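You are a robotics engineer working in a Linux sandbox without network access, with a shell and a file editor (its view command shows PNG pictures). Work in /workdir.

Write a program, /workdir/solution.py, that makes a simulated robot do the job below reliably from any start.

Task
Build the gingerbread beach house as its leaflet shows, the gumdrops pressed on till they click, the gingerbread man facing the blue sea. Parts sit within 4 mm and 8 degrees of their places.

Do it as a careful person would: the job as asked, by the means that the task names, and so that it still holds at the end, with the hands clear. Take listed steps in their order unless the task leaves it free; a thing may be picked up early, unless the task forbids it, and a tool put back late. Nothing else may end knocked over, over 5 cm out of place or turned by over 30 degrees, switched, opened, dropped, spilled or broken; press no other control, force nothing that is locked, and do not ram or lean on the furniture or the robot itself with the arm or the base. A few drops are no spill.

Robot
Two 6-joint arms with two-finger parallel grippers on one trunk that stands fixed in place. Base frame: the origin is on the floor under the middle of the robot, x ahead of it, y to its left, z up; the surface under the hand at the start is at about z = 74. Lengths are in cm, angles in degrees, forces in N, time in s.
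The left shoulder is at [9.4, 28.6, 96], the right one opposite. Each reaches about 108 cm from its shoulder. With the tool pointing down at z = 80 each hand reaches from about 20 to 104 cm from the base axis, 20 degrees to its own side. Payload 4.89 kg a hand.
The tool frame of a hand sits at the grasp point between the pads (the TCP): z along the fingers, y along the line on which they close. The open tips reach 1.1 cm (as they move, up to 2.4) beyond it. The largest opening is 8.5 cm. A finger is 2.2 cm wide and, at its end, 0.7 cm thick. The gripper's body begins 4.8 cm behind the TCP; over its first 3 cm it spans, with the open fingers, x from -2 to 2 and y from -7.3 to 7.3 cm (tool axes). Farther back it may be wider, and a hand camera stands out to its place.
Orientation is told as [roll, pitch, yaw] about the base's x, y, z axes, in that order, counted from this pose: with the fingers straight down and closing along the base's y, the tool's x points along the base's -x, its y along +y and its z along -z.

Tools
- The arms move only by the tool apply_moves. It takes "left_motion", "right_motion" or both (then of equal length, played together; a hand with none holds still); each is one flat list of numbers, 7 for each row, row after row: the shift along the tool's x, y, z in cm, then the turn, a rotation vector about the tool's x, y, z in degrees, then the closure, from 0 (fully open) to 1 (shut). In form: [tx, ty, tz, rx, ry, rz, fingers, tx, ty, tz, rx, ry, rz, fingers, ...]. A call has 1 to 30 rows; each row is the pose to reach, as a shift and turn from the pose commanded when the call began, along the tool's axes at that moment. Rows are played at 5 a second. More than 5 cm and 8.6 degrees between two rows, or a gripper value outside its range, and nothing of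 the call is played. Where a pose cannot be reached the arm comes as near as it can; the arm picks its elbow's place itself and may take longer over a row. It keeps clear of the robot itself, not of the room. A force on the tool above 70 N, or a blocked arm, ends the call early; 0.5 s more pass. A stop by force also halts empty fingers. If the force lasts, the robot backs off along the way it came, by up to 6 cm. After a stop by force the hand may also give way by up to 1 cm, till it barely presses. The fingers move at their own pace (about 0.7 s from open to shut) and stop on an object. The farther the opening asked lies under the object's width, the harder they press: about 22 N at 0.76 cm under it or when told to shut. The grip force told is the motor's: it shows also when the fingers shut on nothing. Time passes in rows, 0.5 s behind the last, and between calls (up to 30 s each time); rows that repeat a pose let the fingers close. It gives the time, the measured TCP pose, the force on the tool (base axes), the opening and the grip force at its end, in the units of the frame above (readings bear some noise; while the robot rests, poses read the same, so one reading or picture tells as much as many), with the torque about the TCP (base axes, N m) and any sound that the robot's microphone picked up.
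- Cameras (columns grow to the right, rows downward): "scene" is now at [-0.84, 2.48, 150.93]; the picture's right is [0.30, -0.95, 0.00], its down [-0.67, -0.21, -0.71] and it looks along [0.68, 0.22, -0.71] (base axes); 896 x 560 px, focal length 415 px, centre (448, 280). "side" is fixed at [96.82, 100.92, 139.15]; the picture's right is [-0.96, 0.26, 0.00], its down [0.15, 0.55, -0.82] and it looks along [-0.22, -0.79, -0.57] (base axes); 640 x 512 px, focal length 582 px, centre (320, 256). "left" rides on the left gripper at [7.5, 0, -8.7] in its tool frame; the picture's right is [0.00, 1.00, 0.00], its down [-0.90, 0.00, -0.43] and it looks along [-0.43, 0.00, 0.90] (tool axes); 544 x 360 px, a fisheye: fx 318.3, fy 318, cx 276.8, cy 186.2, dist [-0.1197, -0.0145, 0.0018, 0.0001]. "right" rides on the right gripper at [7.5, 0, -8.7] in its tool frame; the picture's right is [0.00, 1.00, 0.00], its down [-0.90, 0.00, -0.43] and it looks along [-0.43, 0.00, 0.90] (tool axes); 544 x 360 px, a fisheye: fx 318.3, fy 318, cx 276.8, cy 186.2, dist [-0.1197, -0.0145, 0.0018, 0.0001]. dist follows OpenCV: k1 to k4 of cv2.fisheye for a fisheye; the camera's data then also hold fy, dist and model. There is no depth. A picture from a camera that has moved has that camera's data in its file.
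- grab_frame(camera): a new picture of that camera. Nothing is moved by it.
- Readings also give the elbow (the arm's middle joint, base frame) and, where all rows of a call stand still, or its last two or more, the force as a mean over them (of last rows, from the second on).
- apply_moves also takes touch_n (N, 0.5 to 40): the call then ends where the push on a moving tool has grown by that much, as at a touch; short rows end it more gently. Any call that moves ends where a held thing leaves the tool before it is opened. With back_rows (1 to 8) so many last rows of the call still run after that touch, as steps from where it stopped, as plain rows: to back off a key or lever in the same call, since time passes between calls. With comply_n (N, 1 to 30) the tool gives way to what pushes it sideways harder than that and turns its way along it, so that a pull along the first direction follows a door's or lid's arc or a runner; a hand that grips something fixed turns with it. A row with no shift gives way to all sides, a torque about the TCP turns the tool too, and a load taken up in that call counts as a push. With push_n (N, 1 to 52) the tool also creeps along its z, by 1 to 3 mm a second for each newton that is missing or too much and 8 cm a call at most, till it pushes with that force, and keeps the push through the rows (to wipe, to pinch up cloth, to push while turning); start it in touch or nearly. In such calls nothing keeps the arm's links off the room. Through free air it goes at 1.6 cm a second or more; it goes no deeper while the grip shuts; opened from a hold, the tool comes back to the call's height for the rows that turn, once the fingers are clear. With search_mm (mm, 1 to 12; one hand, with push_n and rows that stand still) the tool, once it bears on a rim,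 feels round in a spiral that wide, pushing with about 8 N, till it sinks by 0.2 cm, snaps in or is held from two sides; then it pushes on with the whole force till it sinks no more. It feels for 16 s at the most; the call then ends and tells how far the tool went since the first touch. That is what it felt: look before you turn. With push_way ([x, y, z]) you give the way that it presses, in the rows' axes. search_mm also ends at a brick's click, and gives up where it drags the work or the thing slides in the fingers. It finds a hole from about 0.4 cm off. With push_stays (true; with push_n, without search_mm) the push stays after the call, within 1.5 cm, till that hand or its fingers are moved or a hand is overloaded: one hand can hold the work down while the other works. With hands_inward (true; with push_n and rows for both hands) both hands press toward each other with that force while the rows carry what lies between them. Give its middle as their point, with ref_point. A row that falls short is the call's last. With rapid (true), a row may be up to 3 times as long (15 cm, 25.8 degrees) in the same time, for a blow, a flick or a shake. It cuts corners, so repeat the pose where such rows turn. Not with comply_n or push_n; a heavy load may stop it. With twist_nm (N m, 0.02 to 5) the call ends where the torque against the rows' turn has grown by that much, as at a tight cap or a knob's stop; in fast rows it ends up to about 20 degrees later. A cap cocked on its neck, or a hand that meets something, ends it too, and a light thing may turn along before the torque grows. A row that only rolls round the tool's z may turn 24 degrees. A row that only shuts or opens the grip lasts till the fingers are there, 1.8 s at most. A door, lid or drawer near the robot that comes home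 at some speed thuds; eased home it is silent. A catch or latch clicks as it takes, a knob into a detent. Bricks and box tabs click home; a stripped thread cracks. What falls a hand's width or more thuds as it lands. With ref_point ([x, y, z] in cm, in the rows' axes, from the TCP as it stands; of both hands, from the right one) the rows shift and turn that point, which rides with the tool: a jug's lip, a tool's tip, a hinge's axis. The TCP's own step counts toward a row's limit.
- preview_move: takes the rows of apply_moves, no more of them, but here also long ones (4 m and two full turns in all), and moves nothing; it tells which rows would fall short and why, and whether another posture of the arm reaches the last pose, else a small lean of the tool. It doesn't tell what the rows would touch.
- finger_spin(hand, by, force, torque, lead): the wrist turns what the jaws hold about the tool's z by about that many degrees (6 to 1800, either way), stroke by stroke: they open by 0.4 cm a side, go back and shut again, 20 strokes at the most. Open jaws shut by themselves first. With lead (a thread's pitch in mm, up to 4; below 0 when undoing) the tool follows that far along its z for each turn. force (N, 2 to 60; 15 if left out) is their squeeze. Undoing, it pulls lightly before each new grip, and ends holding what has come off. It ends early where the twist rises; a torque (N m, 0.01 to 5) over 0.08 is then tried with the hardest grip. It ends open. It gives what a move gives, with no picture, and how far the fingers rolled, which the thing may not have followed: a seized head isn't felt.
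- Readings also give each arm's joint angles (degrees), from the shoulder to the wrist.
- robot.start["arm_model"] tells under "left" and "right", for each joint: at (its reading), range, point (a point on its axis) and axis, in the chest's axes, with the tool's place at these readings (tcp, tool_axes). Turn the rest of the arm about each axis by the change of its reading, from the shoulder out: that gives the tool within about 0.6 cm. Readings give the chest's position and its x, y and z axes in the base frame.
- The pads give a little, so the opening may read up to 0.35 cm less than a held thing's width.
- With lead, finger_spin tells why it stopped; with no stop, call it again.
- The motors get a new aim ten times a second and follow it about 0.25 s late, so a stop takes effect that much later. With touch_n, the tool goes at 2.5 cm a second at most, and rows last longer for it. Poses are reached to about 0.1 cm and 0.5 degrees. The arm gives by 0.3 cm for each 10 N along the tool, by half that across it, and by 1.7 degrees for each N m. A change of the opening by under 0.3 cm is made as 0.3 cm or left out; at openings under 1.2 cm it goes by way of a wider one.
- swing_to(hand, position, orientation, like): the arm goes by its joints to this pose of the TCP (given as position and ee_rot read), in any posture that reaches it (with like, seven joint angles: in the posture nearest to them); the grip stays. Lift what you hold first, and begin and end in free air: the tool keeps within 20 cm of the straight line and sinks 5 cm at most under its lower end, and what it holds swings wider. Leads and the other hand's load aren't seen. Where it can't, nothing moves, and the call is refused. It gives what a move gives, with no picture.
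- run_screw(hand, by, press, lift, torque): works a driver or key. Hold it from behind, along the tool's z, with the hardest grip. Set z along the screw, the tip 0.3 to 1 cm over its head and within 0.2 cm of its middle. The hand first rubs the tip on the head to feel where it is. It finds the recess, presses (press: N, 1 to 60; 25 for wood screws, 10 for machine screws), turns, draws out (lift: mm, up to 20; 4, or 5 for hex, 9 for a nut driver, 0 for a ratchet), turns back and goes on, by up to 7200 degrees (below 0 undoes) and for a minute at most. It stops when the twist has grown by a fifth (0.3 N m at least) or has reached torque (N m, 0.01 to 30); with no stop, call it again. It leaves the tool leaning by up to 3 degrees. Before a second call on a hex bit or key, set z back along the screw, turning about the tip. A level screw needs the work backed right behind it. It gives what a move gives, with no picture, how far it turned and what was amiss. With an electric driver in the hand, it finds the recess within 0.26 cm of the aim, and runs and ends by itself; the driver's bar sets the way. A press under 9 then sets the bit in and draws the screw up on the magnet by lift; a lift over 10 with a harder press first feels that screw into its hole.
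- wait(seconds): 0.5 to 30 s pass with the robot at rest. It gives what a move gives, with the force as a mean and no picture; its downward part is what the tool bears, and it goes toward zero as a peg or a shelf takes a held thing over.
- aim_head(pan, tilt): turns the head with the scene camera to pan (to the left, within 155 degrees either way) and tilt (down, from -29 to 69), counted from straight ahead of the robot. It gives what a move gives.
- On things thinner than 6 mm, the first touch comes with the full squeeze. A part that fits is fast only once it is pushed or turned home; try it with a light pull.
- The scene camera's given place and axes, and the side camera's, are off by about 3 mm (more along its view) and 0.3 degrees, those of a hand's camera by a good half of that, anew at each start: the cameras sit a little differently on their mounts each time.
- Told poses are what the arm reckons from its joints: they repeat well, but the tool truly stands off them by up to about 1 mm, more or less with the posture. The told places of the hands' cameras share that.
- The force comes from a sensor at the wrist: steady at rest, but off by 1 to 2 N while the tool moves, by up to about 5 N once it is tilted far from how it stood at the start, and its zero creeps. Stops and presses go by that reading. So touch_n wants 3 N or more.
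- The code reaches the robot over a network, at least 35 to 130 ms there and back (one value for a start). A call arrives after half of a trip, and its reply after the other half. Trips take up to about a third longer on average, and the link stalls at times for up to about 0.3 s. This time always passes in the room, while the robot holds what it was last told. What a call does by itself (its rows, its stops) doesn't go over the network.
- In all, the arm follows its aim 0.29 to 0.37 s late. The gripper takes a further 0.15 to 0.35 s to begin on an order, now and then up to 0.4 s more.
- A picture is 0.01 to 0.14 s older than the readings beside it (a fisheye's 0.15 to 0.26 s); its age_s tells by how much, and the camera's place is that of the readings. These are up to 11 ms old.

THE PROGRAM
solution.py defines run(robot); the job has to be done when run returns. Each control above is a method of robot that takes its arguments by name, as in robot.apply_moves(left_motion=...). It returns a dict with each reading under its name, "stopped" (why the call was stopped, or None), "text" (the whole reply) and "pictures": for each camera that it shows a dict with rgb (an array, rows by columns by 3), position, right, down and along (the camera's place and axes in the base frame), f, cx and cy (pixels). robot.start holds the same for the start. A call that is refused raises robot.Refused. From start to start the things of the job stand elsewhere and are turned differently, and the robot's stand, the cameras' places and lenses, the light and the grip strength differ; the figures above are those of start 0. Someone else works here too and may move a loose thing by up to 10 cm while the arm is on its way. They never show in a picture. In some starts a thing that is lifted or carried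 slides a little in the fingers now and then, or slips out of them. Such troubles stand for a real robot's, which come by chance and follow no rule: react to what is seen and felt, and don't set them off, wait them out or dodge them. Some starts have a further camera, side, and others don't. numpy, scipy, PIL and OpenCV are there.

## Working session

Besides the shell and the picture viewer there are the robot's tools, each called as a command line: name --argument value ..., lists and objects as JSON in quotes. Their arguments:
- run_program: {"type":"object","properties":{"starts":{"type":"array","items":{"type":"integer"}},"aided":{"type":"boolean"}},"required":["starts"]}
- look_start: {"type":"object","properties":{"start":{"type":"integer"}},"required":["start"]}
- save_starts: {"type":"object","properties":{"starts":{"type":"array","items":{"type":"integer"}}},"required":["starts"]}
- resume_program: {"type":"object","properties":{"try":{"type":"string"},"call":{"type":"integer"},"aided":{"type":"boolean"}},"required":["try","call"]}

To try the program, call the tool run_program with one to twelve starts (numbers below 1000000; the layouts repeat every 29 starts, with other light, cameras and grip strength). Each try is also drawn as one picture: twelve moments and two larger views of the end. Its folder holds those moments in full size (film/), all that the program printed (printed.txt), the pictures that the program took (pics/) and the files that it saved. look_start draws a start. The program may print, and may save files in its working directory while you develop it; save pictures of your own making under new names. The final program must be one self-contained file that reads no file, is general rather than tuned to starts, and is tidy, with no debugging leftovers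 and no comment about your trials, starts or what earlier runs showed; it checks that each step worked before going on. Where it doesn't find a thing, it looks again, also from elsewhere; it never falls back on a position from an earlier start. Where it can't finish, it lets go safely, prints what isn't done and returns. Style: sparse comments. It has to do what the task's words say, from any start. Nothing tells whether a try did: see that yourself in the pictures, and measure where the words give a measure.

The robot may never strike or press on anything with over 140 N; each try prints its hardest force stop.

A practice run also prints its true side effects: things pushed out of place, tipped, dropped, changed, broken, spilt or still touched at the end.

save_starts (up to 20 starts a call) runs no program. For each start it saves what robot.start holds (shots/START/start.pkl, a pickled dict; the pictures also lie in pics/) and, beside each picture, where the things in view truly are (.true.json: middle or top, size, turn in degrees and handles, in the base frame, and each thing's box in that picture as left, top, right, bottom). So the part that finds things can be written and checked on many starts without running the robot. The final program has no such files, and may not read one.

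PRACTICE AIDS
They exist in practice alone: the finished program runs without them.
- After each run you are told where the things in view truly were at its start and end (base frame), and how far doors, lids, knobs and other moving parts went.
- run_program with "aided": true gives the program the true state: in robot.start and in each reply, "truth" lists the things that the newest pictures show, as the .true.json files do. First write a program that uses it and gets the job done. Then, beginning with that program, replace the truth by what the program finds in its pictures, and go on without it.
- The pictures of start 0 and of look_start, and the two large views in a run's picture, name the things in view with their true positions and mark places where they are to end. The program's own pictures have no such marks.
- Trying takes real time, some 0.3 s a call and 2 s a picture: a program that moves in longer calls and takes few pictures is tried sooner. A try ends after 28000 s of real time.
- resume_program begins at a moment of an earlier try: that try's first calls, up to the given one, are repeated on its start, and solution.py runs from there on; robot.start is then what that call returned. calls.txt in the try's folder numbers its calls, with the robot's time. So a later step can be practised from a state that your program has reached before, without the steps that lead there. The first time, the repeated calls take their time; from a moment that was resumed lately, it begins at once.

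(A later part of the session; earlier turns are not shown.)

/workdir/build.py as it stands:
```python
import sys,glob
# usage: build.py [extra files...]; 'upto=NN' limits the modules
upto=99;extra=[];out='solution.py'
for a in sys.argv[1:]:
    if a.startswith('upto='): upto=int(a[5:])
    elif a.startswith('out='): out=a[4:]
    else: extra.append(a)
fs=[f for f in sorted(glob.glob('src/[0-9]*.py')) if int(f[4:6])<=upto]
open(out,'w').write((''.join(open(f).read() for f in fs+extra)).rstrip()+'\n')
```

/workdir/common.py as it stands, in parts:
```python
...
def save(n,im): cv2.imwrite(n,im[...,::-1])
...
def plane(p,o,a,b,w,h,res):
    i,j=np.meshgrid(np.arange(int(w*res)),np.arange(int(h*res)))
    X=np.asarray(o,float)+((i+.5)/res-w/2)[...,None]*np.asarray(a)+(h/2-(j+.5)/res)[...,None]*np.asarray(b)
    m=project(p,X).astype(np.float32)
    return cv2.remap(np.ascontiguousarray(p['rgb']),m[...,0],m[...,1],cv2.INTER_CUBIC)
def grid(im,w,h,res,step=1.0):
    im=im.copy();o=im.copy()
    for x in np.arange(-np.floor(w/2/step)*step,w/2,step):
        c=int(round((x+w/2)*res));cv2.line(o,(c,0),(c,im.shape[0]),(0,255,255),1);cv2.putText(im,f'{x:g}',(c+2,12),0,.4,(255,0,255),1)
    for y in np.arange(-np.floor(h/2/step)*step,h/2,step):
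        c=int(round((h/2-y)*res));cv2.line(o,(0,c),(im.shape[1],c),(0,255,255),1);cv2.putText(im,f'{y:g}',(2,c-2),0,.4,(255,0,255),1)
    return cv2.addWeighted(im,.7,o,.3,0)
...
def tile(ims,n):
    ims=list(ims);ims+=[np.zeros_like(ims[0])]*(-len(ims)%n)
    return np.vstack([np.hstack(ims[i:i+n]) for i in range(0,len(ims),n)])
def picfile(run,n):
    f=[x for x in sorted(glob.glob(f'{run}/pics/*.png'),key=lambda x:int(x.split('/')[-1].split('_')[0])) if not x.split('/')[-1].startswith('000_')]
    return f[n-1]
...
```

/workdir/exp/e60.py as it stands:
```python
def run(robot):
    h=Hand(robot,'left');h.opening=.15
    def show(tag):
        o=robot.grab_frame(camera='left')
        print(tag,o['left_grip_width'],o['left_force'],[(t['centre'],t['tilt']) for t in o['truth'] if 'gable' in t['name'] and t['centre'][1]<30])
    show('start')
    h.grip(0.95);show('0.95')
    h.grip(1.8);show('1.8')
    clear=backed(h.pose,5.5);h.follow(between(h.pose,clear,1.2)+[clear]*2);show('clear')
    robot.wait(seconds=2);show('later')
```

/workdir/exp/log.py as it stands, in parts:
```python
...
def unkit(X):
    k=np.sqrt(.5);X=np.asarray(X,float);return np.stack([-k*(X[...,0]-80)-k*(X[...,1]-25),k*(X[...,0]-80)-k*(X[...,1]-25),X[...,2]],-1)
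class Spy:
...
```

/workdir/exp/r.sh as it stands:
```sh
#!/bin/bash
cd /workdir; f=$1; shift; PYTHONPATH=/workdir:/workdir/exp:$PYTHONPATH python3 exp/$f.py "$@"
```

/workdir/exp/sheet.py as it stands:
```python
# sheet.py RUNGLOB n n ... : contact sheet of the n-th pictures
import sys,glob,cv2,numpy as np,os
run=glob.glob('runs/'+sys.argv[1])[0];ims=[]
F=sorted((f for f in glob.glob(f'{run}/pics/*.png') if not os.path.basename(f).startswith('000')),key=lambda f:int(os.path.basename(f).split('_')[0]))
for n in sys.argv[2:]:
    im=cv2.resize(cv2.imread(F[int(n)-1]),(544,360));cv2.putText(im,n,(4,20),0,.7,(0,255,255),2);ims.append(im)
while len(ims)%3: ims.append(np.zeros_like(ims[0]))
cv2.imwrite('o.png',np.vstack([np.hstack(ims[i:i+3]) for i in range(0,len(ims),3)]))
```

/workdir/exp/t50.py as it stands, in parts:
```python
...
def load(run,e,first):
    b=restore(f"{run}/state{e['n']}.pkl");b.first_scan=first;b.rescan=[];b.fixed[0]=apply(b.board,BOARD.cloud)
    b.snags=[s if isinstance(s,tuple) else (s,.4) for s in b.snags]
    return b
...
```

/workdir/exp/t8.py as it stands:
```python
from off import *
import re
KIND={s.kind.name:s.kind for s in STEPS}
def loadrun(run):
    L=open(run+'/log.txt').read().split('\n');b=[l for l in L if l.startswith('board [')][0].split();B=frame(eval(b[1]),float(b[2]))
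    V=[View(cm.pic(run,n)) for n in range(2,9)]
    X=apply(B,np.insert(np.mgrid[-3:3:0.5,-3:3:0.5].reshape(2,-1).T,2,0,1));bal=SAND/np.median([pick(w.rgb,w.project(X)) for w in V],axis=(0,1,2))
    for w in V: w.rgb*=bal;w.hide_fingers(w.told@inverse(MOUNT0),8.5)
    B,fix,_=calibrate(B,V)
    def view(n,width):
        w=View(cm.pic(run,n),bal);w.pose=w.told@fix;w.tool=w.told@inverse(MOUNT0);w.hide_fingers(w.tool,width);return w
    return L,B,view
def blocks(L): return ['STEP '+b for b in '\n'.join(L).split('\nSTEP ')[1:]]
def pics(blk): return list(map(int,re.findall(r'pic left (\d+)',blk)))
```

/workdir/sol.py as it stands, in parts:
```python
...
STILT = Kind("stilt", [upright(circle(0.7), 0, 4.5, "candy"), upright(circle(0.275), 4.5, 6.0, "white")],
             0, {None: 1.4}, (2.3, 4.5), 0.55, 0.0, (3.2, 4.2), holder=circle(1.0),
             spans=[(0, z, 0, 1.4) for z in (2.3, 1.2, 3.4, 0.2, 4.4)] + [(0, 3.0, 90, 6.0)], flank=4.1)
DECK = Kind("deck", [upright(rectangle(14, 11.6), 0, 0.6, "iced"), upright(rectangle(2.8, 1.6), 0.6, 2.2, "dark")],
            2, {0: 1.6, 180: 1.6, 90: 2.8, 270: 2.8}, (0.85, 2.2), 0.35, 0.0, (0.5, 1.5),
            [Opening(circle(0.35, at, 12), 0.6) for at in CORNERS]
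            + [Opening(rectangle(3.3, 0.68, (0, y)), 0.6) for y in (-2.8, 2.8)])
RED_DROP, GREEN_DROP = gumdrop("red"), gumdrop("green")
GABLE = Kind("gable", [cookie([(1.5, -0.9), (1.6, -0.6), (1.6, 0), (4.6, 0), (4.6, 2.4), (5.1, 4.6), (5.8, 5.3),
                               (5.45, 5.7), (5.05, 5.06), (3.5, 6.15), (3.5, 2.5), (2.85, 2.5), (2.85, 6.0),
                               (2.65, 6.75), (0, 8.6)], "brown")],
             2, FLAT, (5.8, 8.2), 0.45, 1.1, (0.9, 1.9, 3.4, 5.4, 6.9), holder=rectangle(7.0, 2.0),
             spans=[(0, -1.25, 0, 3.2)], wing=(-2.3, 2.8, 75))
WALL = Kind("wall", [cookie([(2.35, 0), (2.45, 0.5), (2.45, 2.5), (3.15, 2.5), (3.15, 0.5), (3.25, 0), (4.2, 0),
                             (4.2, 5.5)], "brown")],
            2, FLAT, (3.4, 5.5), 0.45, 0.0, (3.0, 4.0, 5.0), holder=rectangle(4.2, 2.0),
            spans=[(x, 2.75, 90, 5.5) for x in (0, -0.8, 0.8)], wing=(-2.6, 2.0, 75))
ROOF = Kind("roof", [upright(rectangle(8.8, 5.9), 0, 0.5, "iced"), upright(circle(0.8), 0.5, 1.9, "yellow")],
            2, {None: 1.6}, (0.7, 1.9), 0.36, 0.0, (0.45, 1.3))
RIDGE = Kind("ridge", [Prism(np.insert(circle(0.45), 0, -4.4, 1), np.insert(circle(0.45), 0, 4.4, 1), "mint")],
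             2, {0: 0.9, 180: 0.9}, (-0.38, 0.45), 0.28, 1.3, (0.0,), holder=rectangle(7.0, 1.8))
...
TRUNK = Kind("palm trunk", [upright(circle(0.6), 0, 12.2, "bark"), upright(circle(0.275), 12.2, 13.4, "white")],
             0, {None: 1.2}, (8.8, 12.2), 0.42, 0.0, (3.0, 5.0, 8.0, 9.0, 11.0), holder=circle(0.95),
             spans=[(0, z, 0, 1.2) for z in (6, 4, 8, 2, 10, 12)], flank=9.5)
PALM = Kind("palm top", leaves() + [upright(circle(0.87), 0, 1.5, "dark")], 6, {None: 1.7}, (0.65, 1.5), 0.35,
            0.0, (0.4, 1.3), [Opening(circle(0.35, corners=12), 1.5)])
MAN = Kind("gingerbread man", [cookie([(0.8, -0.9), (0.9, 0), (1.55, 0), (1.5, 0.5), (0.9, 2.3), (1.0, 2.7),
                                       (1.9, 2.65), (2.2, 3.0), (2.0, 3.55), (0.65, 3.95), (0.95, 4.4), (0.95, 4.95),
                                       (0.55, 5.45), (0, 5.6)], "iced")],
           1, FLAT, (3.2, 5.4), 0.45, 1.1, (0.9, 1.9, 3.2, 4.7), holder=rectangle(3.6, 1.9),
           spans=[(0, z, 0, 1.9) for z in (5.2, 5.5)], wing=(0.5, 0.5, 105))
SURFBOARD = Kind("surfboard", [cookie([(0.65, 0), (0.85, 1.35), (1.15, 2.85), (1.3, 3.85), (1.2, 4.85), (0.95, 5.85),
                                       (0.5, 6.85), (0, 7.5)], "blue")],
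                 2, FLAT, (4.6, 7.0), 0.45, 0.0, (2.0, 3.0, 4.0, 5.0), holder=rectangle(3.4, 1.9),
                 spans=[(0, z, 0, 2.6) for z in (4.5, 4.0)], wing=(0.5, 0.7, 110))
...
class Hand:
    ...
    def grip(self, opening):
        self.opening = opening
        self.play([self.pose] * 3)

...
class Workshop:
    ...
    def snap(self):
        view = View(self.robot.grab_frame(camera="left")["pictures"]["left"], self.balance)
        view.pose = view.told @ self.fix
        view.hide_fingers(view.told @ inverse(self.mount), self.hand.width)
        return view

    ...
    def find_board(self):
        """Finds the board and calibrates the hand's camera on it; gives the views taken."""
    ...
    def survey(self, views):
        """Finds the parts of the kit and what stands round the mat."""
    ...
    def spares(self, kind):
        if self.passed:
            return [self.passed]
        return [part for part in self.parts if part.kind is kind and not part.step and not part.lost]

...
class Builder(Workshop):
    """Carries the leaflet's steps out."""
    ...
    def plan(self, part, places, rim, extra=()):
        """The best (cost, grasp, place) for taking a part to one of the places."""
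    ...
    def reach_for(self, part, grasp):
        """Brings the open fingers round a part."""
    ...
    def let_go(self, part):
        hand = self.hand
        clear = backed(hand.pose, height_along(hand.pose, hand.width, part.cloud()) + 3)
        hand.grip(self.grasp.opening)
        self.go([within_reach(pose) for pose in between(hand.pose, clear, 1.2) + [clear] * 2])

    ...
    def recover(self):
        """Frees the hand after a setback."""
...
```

```bash
cd /workdir && sed -i "s/o\['left_grip_width'\],o\['left_force'\]/h.width,h.pose[:3,3].round(2)/" exp/e60.py && python3 build.py upto=20 exp/e60.py
```

```text
(no output)
```

resume_program --try "033_start258" --call 351 --aided true

```text
start 258: the program crashed; ended at 638 s after 5 calls; force stops 0; side effects: none; picture: runs/038_start258/film.png
truly, at the start (base frame, cm): candy stilt middle [59.9, 22.8, 77.9], turned -135.0 degrees; candy stilt middle [56.5, 19.4, 77.9], turned -135.0 degrees; candy stilt middle [53.1, 16.1, 77.9], turned -135.0 degrees; candy stilt middle [49.7, 12.7, 77.9], turned -135.0 degrees; gingerbread deck middle [106.3, 36.5, 76.0], turned -135.0 degrees; gingerbread gable middle [100.5, 44.5, 79.8], turned -135.0 degrees; gingerbread wall middle [94.0, 51.0, 77.6], turned -135.0 degrees; gingerbread roof middle [81.9, 40.3, 75.8], turned -135.0 degrees; gingerbread gable middle [97.2, 47.7, 79.8], turned -135.0 degrees; gingerbread wall middle [90.7, 54.2, 77.6], turned -135.0 degrees; gingerbread roof middle [75.4, 33.8, 75.8], turned -135.0 degrees; ridge candy middle [87.1, 45.5, 76.2], turned -135.0 degrees; palm trunk middle [61.3, 3.0, 81.6], turned -135.0 degrees; palm top middle [73.0, -0.2, 75.6], turned 90.0 degrees; cookie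 surfboard middle [62.6, 15.9, 78.6], turned -135.0 degrees; gingerbread man middle [56.4, 9.8, 78.3], turned -135.0 degrees
truly, at the end (base frame, cm): candy stilt middle [83.4, 21.5, 78.3], turned -122.0 degrees; candy stilt middle [89.7, 15.1, 78.3], turned -135.0 degrees; gingerbread deck middle [90.5, 22.3, 80.8], turned -135.0 degrees; gingerbread gable middle [100.5, 44.5, 79.8], turned -135.0 degrees; gingerbread wall middle [94.0, 51.0, 77.6], turned -135.0 degrees; gingerbread roof middle [84.9, 40.7, 75.8], turned -134.0 degrees; gingerbread gable middle [92.6, 20.2, 84.2], turned -135.0 degrees; gingerbread wall middle [90.7, 54.2, 77.6], turned -135.0 degrees; gingerbread roof middle [75.4, 33.8, 75.8], turned -135.0 degrees; ridge candy middle [87.1, 45.5, 76.2], turned -135.0 degrees; palm trunk middle [61.3, 3.0, 81.6], turned -135.0 degrees; palm top middle [73.0, -0.2, 75.6], turned 90.0 degrees; cookie surfboard middle [62.6, 15.9, 78.6], turned -135.0 degrees; gingerbread man middle [56.4, 9.8, 78.3], turned -135.0 degrees; red gumdrop middle [83.4, 21.5, 81.3], turned 124.0 degrees; red gumdrop middle [91.4, 29.6, 81.3], turned 115.0 degrees
start 0.29 [92.4  20.09 88.67] [([92.6, 20.2, 84.2], 0)]
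0.95 0.99 [92.4  20.09 88.69] [([92.6, 20.2, 84.2], 0)]
1.8 1.79 [92.4  20.09 88.69] [([92.6, 20.2, 84.2], 0)]
Traceback (most recent call last):
  File "solution.py", line 521, in run
    clear=backed(h.pose,5.5);h.follow(between(h.pose,clear,1.2)+[clear]*2);show('clear')
          ^^^^^^
NameError: name 'backed' is not defined
```

```bash
cd /workdir; python3 - <<'E'
import glob,os,json,numpy as np,sys
sys.path.insert(0,'exp')
from off import *
for r in ('257','256'):
    run=f'runs/033_start{r}';n=0;s='';prev=0
    for l in open(run+'/calls.txt'):
        a=l.split()
        if a[-1]=='grab_frame':
            n+=1;gap=int(a[0])-prev;prev=int(a[0])
            if gap>3 and n>28:
                f=cm.picfile(run,n);p={k:np.array(v) if isinstance(v,list) else v for k,v in json.load(open(f[:-4]+'.json')).items()}
                s+=f'{n}#{a[0]}+{gap}{np.round(unkit(p["position"])).astype(int).tolist()} '.replace(', ',',')
    print(r,n,s)
E
```

```text
257 409 31#67+6[-4,7,93] 32#73+6[-3,6,93] 36#85+6[-6,-1,95] 37#91+6[-6,-1,95] 41#103+6[4,7,95] 42#110+7[4,7,95] 46#122+6[5,0,95] 47#128+6[5,0,95] 51#140+6[-3,9,100] 52#146+6[-2,9,99] 56#158+6[-4,6,95] 57#171+13[23,-25,93] 59#179+6[-6,0,98] 60#192+13[25,-19,93] 62#200+6[4,7,97] 63#213+13[26,-13,87] 65#221+6[8,-6,92] 66#234+13[-17,-12,98] 68#242+6[5,12,101] 69#248+6[6,12,101] 73#260+6[6,6,100] 74#266+6[7,7,100] 128#381+5[14,8,101] 150#429+6[2,6,103] 151#439+10[2,7,103] 157#455+6[-9,1,106] 158#462+7[-9,2,100] 162#474+6[-2,2,106] 163#481+7[-2,2,100] 167#493+6[-7,0,103] 168#499+6[-7,0,102] 172#509+4[14,8,101] 200#569+6[10,8,100] 201#575+6[10,7,100] 205#587+6[-6,0,104] 206#593+6[-6,0,103] 210#605+6[11,5,101] 211#611+6[11,5,102] 215#623+6[12,7,105] 216#627+4[12,7,99] 221#642+6[15,5,97] 222#648+6[16,5,96] 226#660+6[10,2,98] 227#667+7[10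,2,98] 269#757+5[14,8,101] 291#805+6[10,3,98] 292#812+7[9,2,98] 322#876+5[14,8,101] 364#966+8[14,8,101] 
256 452 31#67+6[-4,6,93] 32#73+6[-3,6,93] 36#85+6[-6,0,95] 37#91+6[-6,0,96] 41#106+9[14,8,101] 69#166+6[7,7,94] 70#191+25[22,-19,94] 71#198+7[14,8,101] 93#246+6[7,7,94] 94#271+25[22,-19,94] 95#278+7[14,8,101] 117#326+6[7,7,94] 118#351+25[22,-19,95] 119#358+7[14,8,101] 141#406+6[7,7,94] 142#431+25[22,-19,94] 143#438+7[14,8,101] 165#486+6[7,7,94] 166#511+25[22,-19,94] 167#518+7[14,8,101] 189#566+6[7,7,94] 190#574+8[7,7,94] 220#638+6[14,-19,88] 221#645+7[14,8,101] 243#693+6[11,-6,88] 244#700+7[12,-7,86] 248#712+6[-6,-3,94] 249#723+11[-4,2,97] 253#735+6[-4,6,96] 254#748+13[10,4,90] 256#756+6[-3,-3,94] 257#769+13[18,-10,91] 259#777+6[5,5,96] 260#790+13[14,8,101] 282#838+6[14,-25,83] 283#845+7[14,8,101] 305#893+6[-8,-9,84] 306#906+13[-17,-12,98] 308#914+6[5,12,101] 309#920+6[5,12,101] 313#932+6[6,7,100] 314#938+6[7,7,100] 318#950+6[-8,1,106] 319#957+7[-9,2,100] 323#969+6[-2,2,106] 324#982+13[-2,2,101] 328#994+6[-7,0,103] 329#1000+6[-7,0,102] 333#1012+6[9,7,101] 334#1018+6[10,8,100] 338#1030+6[-6,0,105] 339#1036+6[-6,0,104] 343#1048+6[11,6,101] 344#1054+6[11,6,102] 348#1066+6[11,5,105] 349#1070+4[11,6,99] 350#1074+4[10,5,103] 354#1086+6[15,5,97] 355#1092+6[16,5,96] 359#1107+9[14,8,101] 
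```

```bash
cd /workdir && python3 exp/sheet.py '033*257' 74 75 76 226 227 228 229 230 290 291 292 293 294 295 321
```

```text
(no output)
```

View /workdir/o.png

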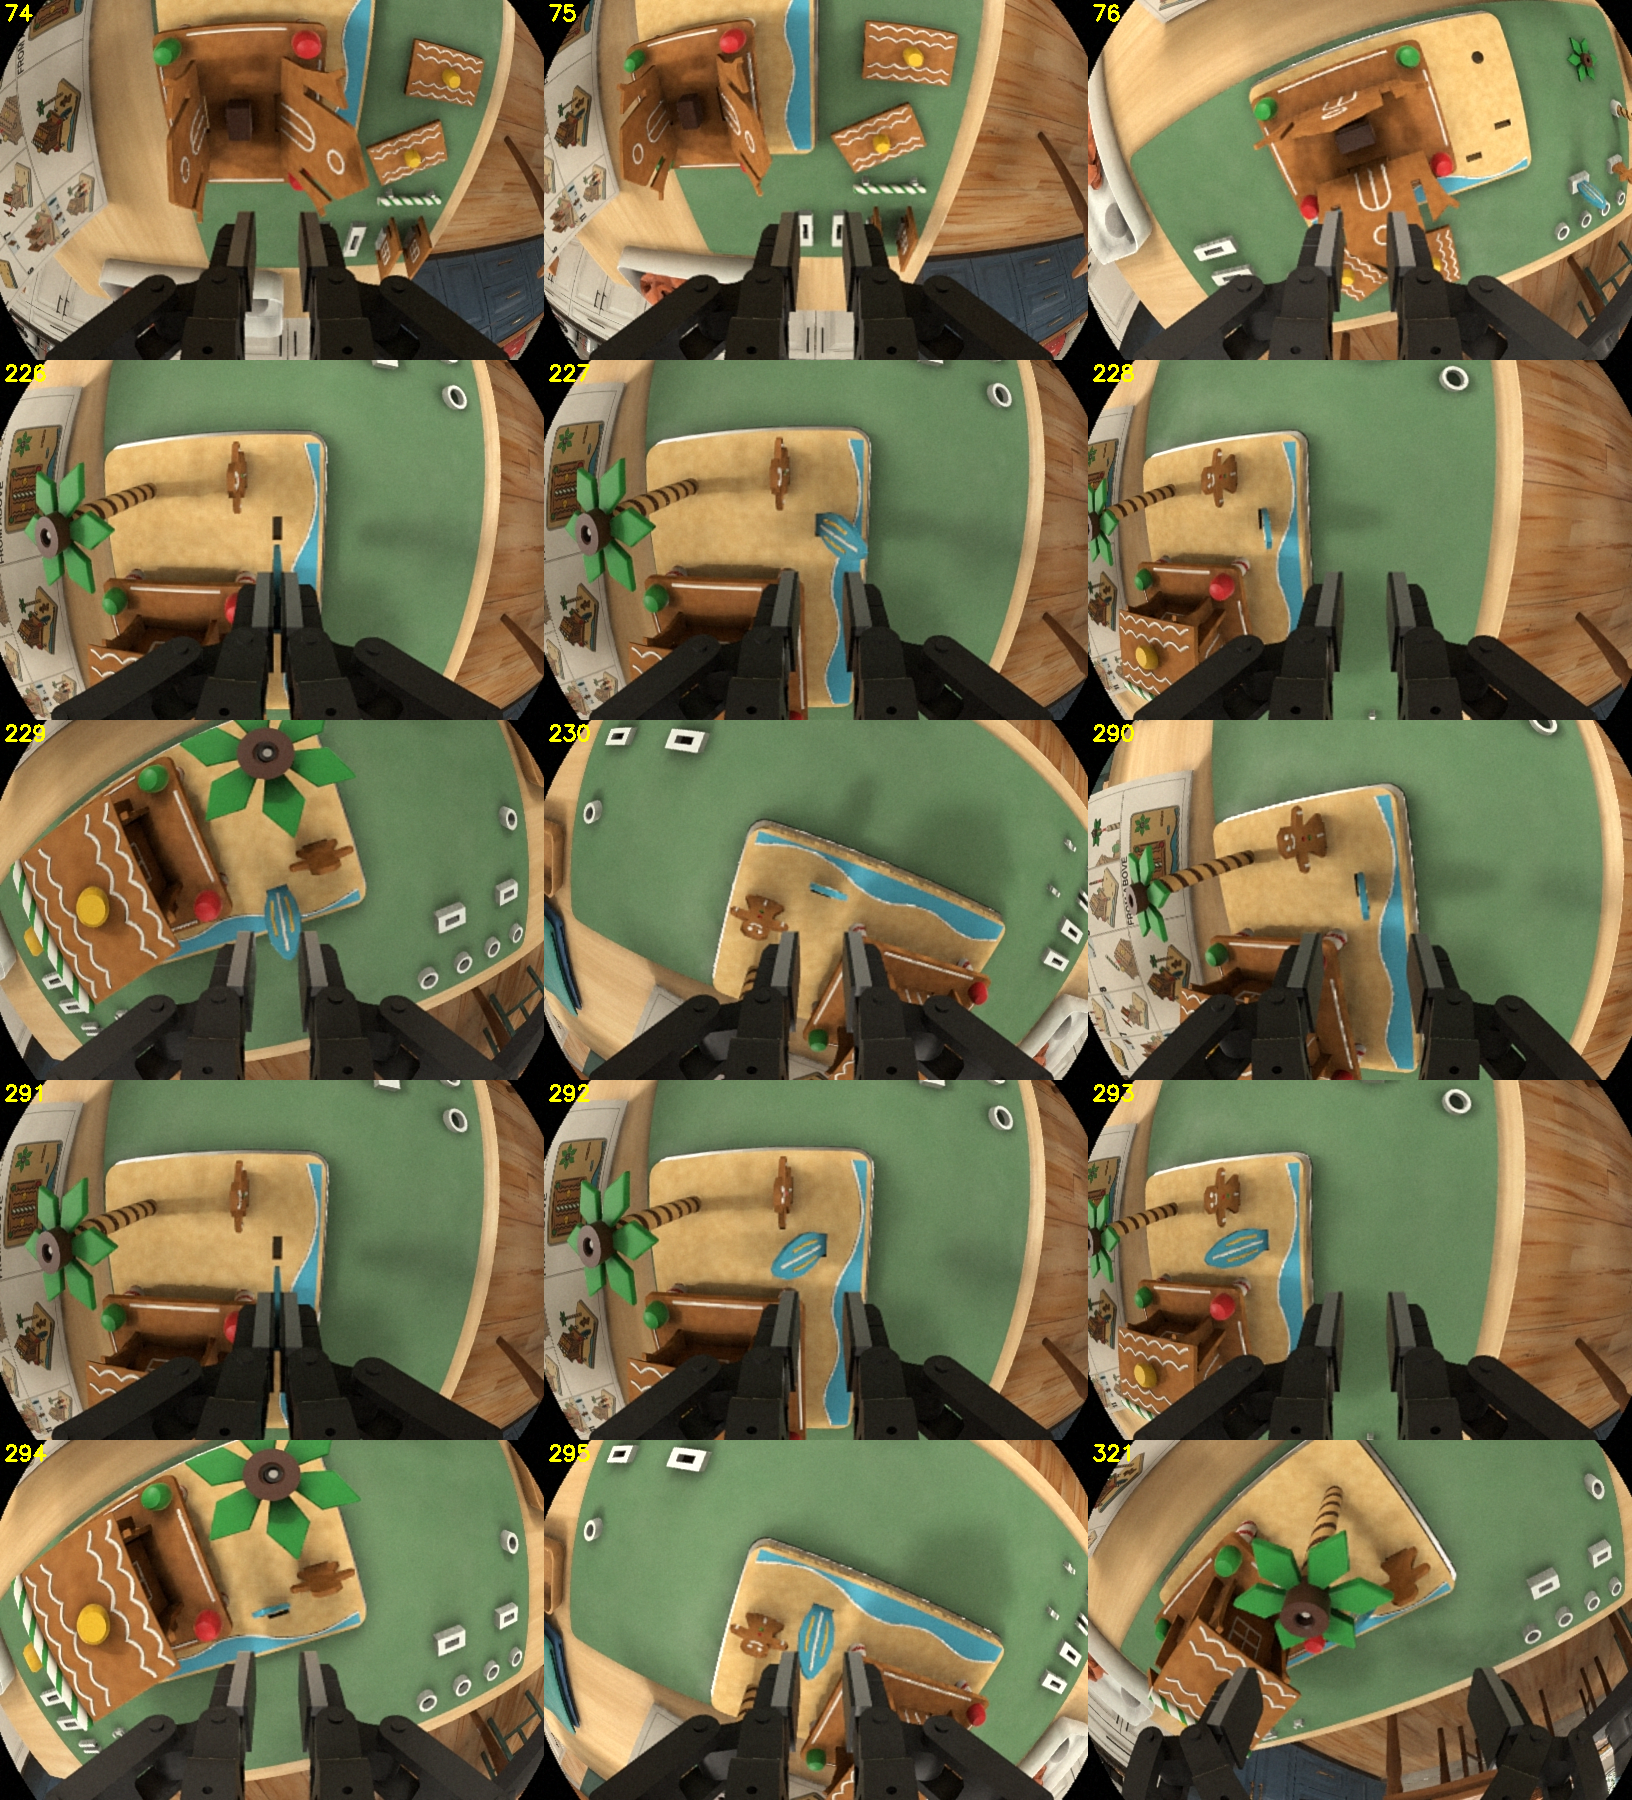

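```bash
cd /workdir && python3 exp/sheet.py '033*257' 360 361 362 363 364 366 && cp o.png o1.png && python3 exp/sheet.py '033*256' 40 44 68 69 70 93 189 190 191 && python3 -c "
import cv2,numpy as np
cv2.imwrite('o.png',np.vstack([cv2.imread('o1.png'),cv2.imread('o.png')]))"; sed -n '957,967p' runs/033_start257/calls.txt
```

```text
957 1748.9 s apply_moves
958 1749.0 s grab_frame
959 1750.4 s apply_moves
960 1752.2 s apply_moves
961 1753.9 s apply_moves
962 1755.3 s apply_moves
963 1756.8 s apply_moves
964 1758.4 s apply_moves
965 1762.9 s apply_moves
966 1763.0 s grab_frame
967 1765.2 s apply_moves
```

View /workdir/o.png

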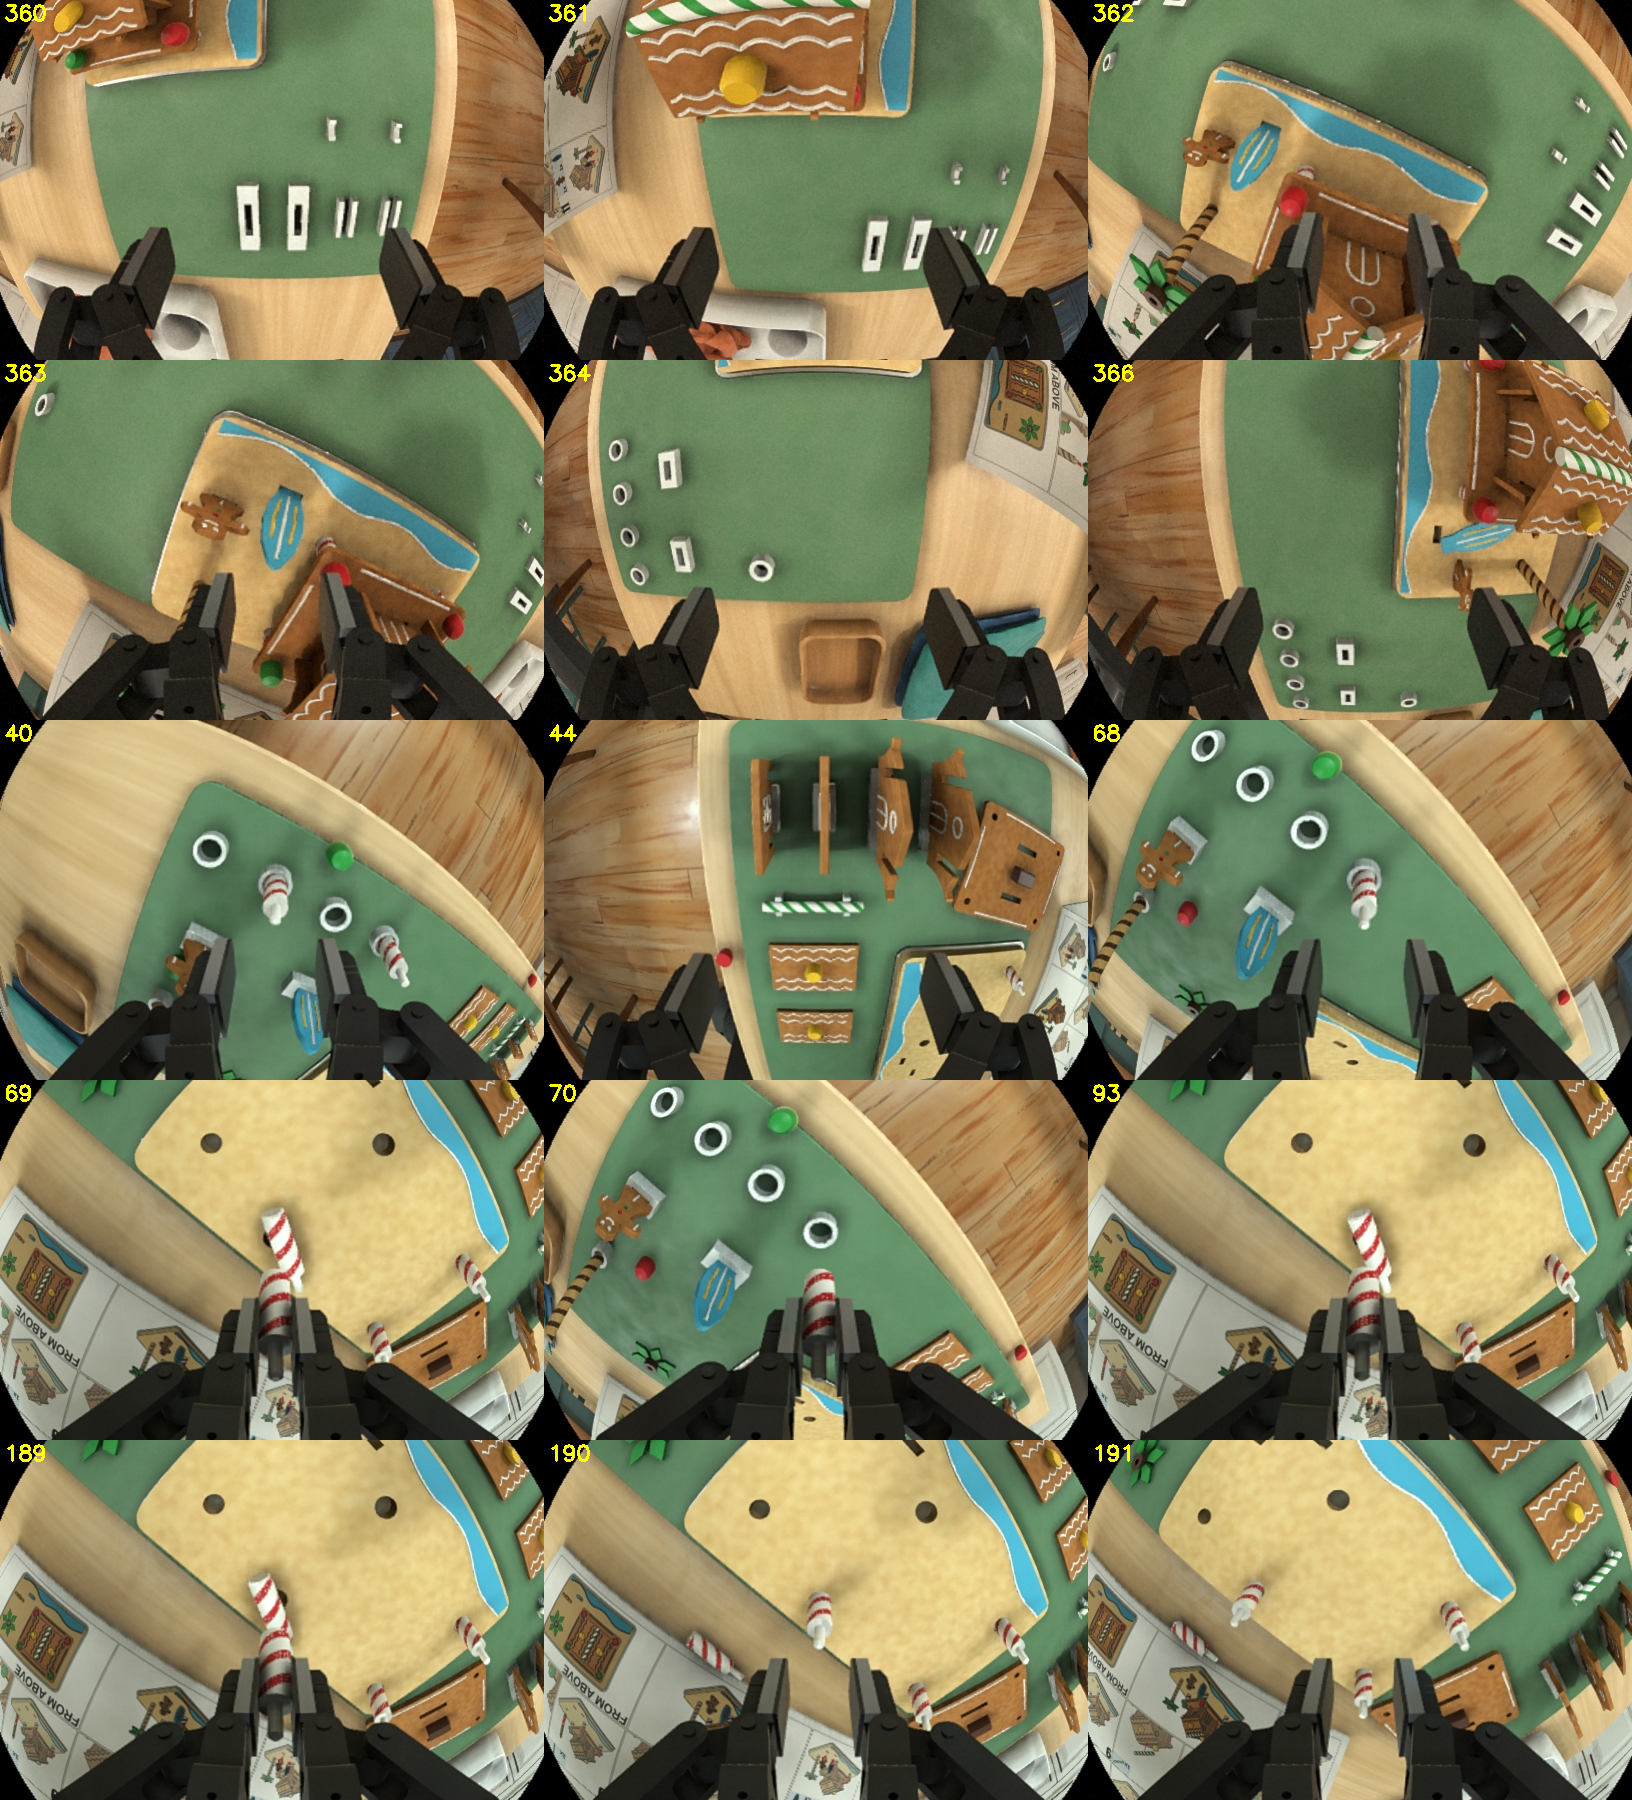

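```bash
cd /workdir && cat > exp/t61.py <<'E'
from t8 import *
# thickness of cookies seen edge-on: rectified cut through the part at several heights
ims=[]
def cut(v,X,tag):
    im=cm.plane(dict(v.shot,position=v.eye,right=v.pose[:3,0],down=v.pose[:3,1],along=v.pose[:3,2]),X,cm.V,cm.U,2.4,4,100)
    im=cm.grid(im,2.4,4,100,.3);cv2.putText(im,tag,(4,390),0,.6,(255,255,0),2);ims.append(im)
run='runs/034_start258';L,B,view=loadrun(run)
cut(view(110,3.5),kit(-28.27+4.2,-3.88,75.98+5.6),'110 before')
cut(view(112,1.8),kit(-5.55+4.2,12.2,80.4+5.6),'112 after')
cut(view(117,3.5),kit(-28.28+4.2,.69,75.98+5.6),'117 before')
cut(view(119,1.8),kit(-5.55+4.2,6.55,80.4+5.6),'119 after')
for b in blocks(L):
    if b.startswith(('STEP surf','STEP ginger')):
        print(b[:1800]);P=pics(b);p0=np.array(eval(re.findall(r'\[.*?\]',b)[0]))
        cut(view(P[1],3.5),kit(p0[0]+1.0,p0[1],p0[2]+3.8),f'{P[1]} before')
        q=(4.05,2.52,75.3) if 'surf' in b[:12] else (7.85,4.92,76.5)
        cut(view(P[3],1.8),kit(q[0]+1.0,q[1],q[2]+3.8),f'{P[3]} after')
save('o.png',tile(ims,4))
E
exp/r.sh t61 | cut -c1-150 | head -70
```

```text
STEP gingerbread man 10.83 [27.45,-5.87,76.02] [-134.84,56.0,0.01] [-134.91,55.94,-0.02] 0.0
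  #504 t850/1250 18  [32.7,-13.8,86.54] F [3.1,-0.2,0.1] w 3.55 0.0   
  #505 pic left 159
  #506 t852/1253 5  [32.74,-5.85,84.43] F [3.3,-0.5,-0.4] w 3.55 0.0   
  #507 pic left 160
relook 0.89 0.91 0.77 [0.07,0.09,0.01] [0.0,0.0,0.19]
  #508 t853/1255 3  [30.7,-5.88,83.35] F [2.3,0.6,-0.6] w 1.82 0.1   
  #509 t856/1257 8 t5 [28.11,-5.88,81.5] F [2.8,0.4,-0.5] w 1.82 0.0   
at grasp [0.01,0.01,0.01]
  #510 t858/1260 3  [28.11,-5.9,81.5] F [3.0,0.3,-0.5] w 0.45 40.6   
  #511 t860/1264 6  [31.01,-5.92,84.97] F [2.9,1.1,-1.3] w 0.45 40.7   held [-2.25,0.06,2.33] y0 t0
  #512 t862/1267 8  [11.48,4.99,86.03] F [3.9,0.2,-0.9] w 0.45 41.0   held [-2.24,0.0,2.29] y0 t0
  #513 pic left 161
board again 0.27 [0.0,0.0,0.0]
  #514 t864/1272 8 t6 [8.61,5.0,84.06] F [3.3,0.3,-0.5] w 0.38 40.5   held [-2.29,0.0,2.27] y0 t0
  #515 t866/1275 5 t4 [8.62,4.86,83.13] F [3.6,0.3,-0.8] w 0.38 40.9   held [-2.25,0.03,2.26] y1 t0
short (0, 0) 1.2 [-0.07,0.03]
  #516 t869/1282 10 t4 [8.58,4.98,81.78] F [3.2,0.3,-0.1] w 0.38 40.7 TOUCH10  held [-2.15,0.02,2.32] y0 t0
short (0, 0) -0.15 [0.04,-0.03]
  #517 t871/1287 3  [8.58,4.98,81.78] F [2.8,0.2,-0.4] w 1.79 0.1   
  #518 t873/1290 7  [13.18,4.88,84.81] F [2.7,0.6,-0.9] w 1.79 0.1   
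  #519 pic left 162
  #520 t875/1292 5  [13.14,-3.1,86.82] F [2.4,0.6,-0.7] w 1.79 0.1   
  #521 pic left 163
placed 0.81 [-0.05,0.09,-0.2] [0.72,-0.15,-1.01] 0.66

STEP surfboard 1.7 [18.75,-5.88,74.85] [44.85,8.0,0.0] [45.11,8.06,0.01] 0.0
  #522 t882/1300 29  [17.83,2.11,89.7] F [-0.4,0.4,0.2] w 3.49 0.1   
  #523 pic left 164
  #524 t883/1302 5  [17.76,-5.87,87.68] F [-0.1,0.3,-0.6] w 3.49 0.0   
  #525 pic left 165
relook 0.89 0.94 0.74 [-0.02,-0.05,0.01] [-0.02,-0.01,0.79]
  #526 t885/1305 3  [18.21,-5.9,85.56] F [-0.5,0.8,0.9] w 1.79 0.0   
  #527 t887/1307 9 t5 [18.56,-5.85,81.95] F [0.5,0.0,0.3] w 1.79 0.2   
at grasp [-0.07,-0.04,0.08]
  #528 t889/1310 3  [18.56,-5.85,81.95] F [0.2,-0.1,0.4] w 0.48 40.8   
  #529 t891/1312 6  [18.05,-5.83,87.26] F [-0.1,-0.2,-0.4] w 0.48 40.7   held [-0.25,-0.03,3.26] y-180 t0
  #530 t893/1315 7  [3.44,2.53,88.12] F [-0.4,0.1,-0.2] w 0.48 40.8   held [-0.28,-0.08,3.31] y-180 t0
  #531 pic left 166
board again 0.67 [0.0,-0.01,0.0]
  #532 t896/1319 7 t6 [3.75,2.55,84.78] F [-0.3,0.0,-0.4] w 0.48 40.4   held [-0.24,0.01,3.28] y-180 t0
  #533 t897/1322 5 t4 [3.8,2.54,83.87] F [-0.8,0.1,0.0] w 0.48 41.4   held [-0.28,-0.01,3.26] y-180 t0
short (0, 0) 1.52 [0.01,0.0]
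  #534 t900/1329 11 t4 [3.79,2.55,82.32] F [0.2,-0.4,0.4] w 0.48 40.7 TOUCH11  held [-0.21,-0.07,3.32] y-180 t0
short (0, 0) -0.03 [0.02,0.0]
  #535 t901/1331 2  [3.82,2.55,82.63] F [0.2,-0.6,-0.5] w 0.48 40.9   held [-0.31,0.0,3.32] y-180 t0
  #536 t903/1334 3  [3.81,2.55,82.63] F [0.4,-0.5,-0.3] w 1.79 0.0   
  #537 t905/1336 7  [3.09,2.47,88.08] F [-0.6,-0.1,-0.6] w 1.79 0.1   
  #538 pic left 167
  #539 t907/1339 5  [3.11,-5.49,90.08] F [-0.4,0.1,-0.2] w 1.79 0.0   
  #540 pic left 168
placed 0.67 [-0.08,0.05,-0.02] [-0.09,-0.08,-1.78] 0.75
  #541 t909/1342 7  [9.5,8.34,98.09] F [0.2,-0.4,-0.2] w 8.51 0.0   
  #542 pic left 169
  #543 t913/1346 14  [8.15,1.17,97.19] F [-0.1,-0.4,0.1] w 8.51 0.1   
  #544 pic left 170
  #545 t91
```

View /workdir/o.png

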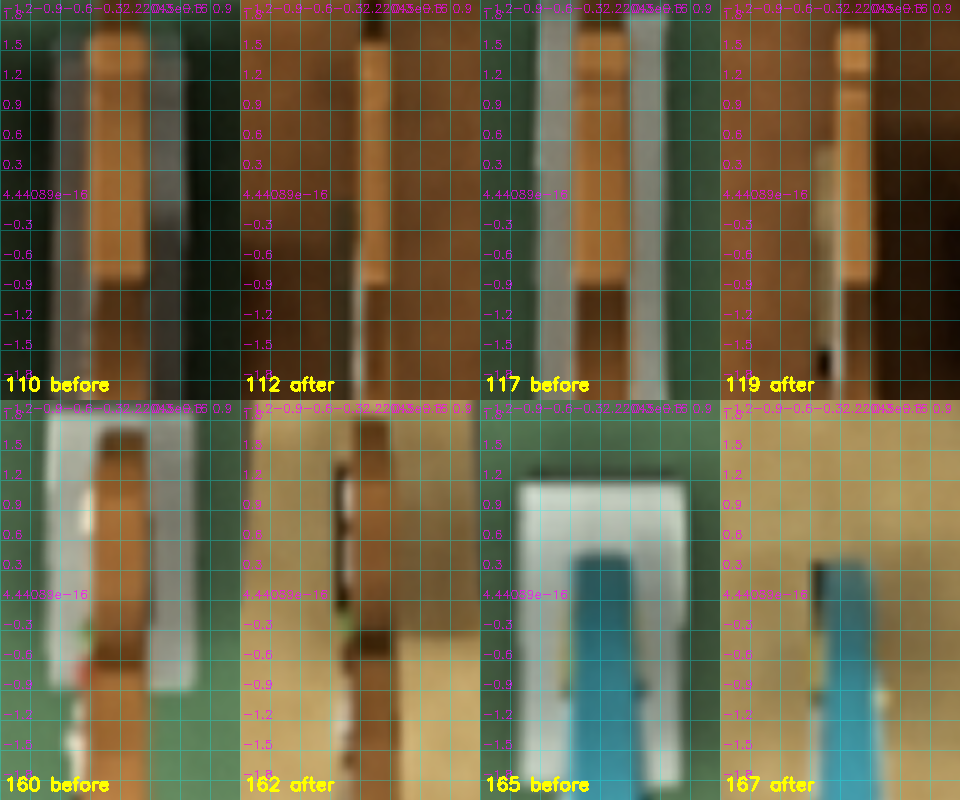

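```bash
cd /workdir && cat > exp/e61.py <<'E'
def run(robot):
    b=Builder(Spy(robot));b.survey(b.find_board());h=b.hand
    for kind,rank,ops in ((GABLE,0,(.6,.55,.5,.45,.4,.35,.3,.5,.45,.4)),(WALL,0,(.55,.5,.45,.4,.35,.3,.15,.4)),(SURFBOARD,0,(.55,.5,.45,.4,.35,.3,.15,.15,.15)),
                          (MAN,0,(.55,.5,.45,.4,.35,.3,.15)),(DECK,0,(.05,.1,.15,.2,.25,.35,.1)),(ROOF,0,(.05,.1,.15,.2,.25,.36,.1)),(RED_DROP,0,(.05,.1,.15,.2,.3,.42,.1)),
                          (STILT,0,(.05,.1,.15,.2,.3,.55,.1)),(PALM,0,(.05,.1,.15,.2,.35,.1)),(TRUNK,0,(.05,.1,.15,.2,.42,.1)),(RIDGE,0,(.05,.1,.15,.2,.28,.1))):
        part=b.spares(kind)[rank]
        cost,grasp,_=b.plan(part,[part.pose],0)
        if grasp is None: continue
        try: b.reach_for(part,grasp)
        except Setback as e: print(e);b.recover();continue
        out=[]
        for o in ops:
            o=o if kind.wing else grasp.width-o
            h.grip(o);out.append(f'{o:.2f}:{h.width:.2f}/{h.squeeze:.0f}');h.grip(grasp.width+1.0)
        print(kind.name,grasp.width,' '.join(out))
        b.let_go(part);b.snap()
E
python3 build.py exp/log.py exp/e61.py
```

```text
(no output)
```

run_program --starts '[257]' --aided true

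```text
start 257: the program ran to its end; ended at 547 s after 316 calls; force stops 0; side effects: gb roof broken; gb leaves broken; picture: runs/039_start257/film.png
truly, at the start (base frame, cm): candy stilt middle [59.9, 22.8, 77.9], turned -135.0 degrees; candy stilt middle [56.5, 19.4, 77.9], turned -135.0 degrees; candy stilt middle [53.1, 16.1, 77.9], turned -135.0 degrees; candy stilt middle [49.7, 12.7, 77.9], turned -135.0 degrees; gingerbread deck middle [106.3, 36.5, 76.0], turned -135.0 degrees; gingerbread gable middle [100.5, 44.5, 79.8], turned -135.0 degrees; gingerbread wall middle [94.0, 51.0, 77.6], turned -135.0 degrees; gingerbread roof middle [83.9, 39.6, 75.8], turned 74.0 degrees; gingerbread gable middle [97.2, 47.7, 79.8], turned -135.0 degrees; gingerbread wall middle [90.7, 54.2, 77.6], turned -135.0 degrees; gingerbread roof middle [75.4, 33.8, 75.8], turned -135.0 degrees; ridge candy middle [87.1, 45.5, 76.2], turned -135.0 degrees; palm trunk middle [61.3, 3.0, 81.6], turned -135.0 degrees; palm top middle [70.6, 2.0, 75.6], turned 42.0 degrees; cookie surfboard middle [62.6, 15.9, 78.6], turned -135.0 degrees; gingerbread man middle [56.4, 9.8, 78.3], turned -135.0 degrees
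truly, at the end (base frame, cm): candy stilt middle [59.8, 22.8, 77.9], turned -135.0 degrees; candy stilt middle [56.5, 19.4, 77.9], turned -135.0 degrees; candy stilt middle [53.1, 16.1, 77.9], turned -135.0 degrees; candy stilt middle [49.7, 12.7, 77.9], turned -135.0 degrees; gingerbread deck middle [106.2, 36.3, 76.0], turned -135.0 degrees; gingerbread gable middle [100.5, 44.5, 79.8], turned -135.0 degrees; gingerbread wall middle [94.0, 51.0, 77.6], turned -135.0 degrees; gingerbread roof middle [83.8, 39.6, 75.8], turned 76.0 degrees; gingerbread gable middle [97.2, 47.7, 79.8], turned -135.0 degrees; gingerbread wall middle [90.7, 54.2, 77.6], turned -135.0 degrees; gingerbread roof middle [75.4, 33.8, 75.8], turned -135.0 degrees; ridge candy middle [87.1, 45.6, 76.2], turned -135.0 degrees; palm trunk middle [61.3, 3.0, 81.6], turned -136.0 degrees; palm top middle [70.7, 2.1, 75.6], turned 42.0 degrees; cookie surfboard middle [61.9, 16.6, 78.5], turned -135.0 degrees; gingerbread man middle [56.4, 9.8, 78.3], turned -135.0 degrees
gable 0.6 0.60:0.68/0 0.55:0.60/2 0.50:0.48/7 0.45:0.48/7 0.40:0.36/39 0.35:0.36/39 0.30:0.36/39 0.50:0.60/0 0.45:0.36/6 0.40:0.36/40
wall 0.6 0.55:0.60/0 0.50:0.56/8 0.45:0.56/8 0.40:0.44/40 0.35:0.44/40 0.30:0.44/40 0.15:0.44/40 0.40:0.44/40
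surfboard 0.6 0.55:0.60/1 0.50:0.60/8 0.45:0.60/8 0.40:0.40/40 0.35:0.36/39 0.30:0.36/39 0.15:0.36/40 0.15:0.36/40 0.15:0.36/39
gingerbread man 0.6 0.55:0.60/0 0.50:0.56/8 0.45:0.56/8 0.40:0.40/40 0.35:0.36/40 0.30:0.36/40 0.15:0.36/40
deck 1.6 1.55:1.60/0 1.50:1.56/2 1.45:1.52/7 1.40:1.52/8 1.35:1.52/10 1.25:1.52/17 1.50:1.60/2
roof 1.6 1.55:1.64/2 1.50:2.44/0 1.45:1.48/1 1.40:1.44/3 1.35:1.44/4 1.24:1.44/7 1.50:1.48/1
red gumdrop 1.75 1.70:1.68/0 1.65:1.68/0 1.60:1.64/3 1.55:1.64/3 1.45:1.60/6 1.33:1.60/12 1.65:1.68/1
stilt 1.4 1.35:1.40/1 1.30:1.40/3 1.25:1.40/41 1.20:1.40/9 1.10:1.40/12 0.85:1.40/25 1.30:1.40/4
palm top 1.7 1.65:2.24/2 1.60:1.68/1 1.55:1.64/3 1.50:2.28/2 1.35:1.48/6 1.60:1.64/0
palm trunk 1.2 1.15:1.16/1 1.10:1.16/3 1.05:1.16/4 1.00:1.92/1 0.78:1.04/23 1.10:1.12/0
ridge 0.9 0.85:0.88/2 0.80:0.92/4 0.75:0.88/29 0.70:0.88/10 0.62:0.88/29 0.80:0.92/3
```

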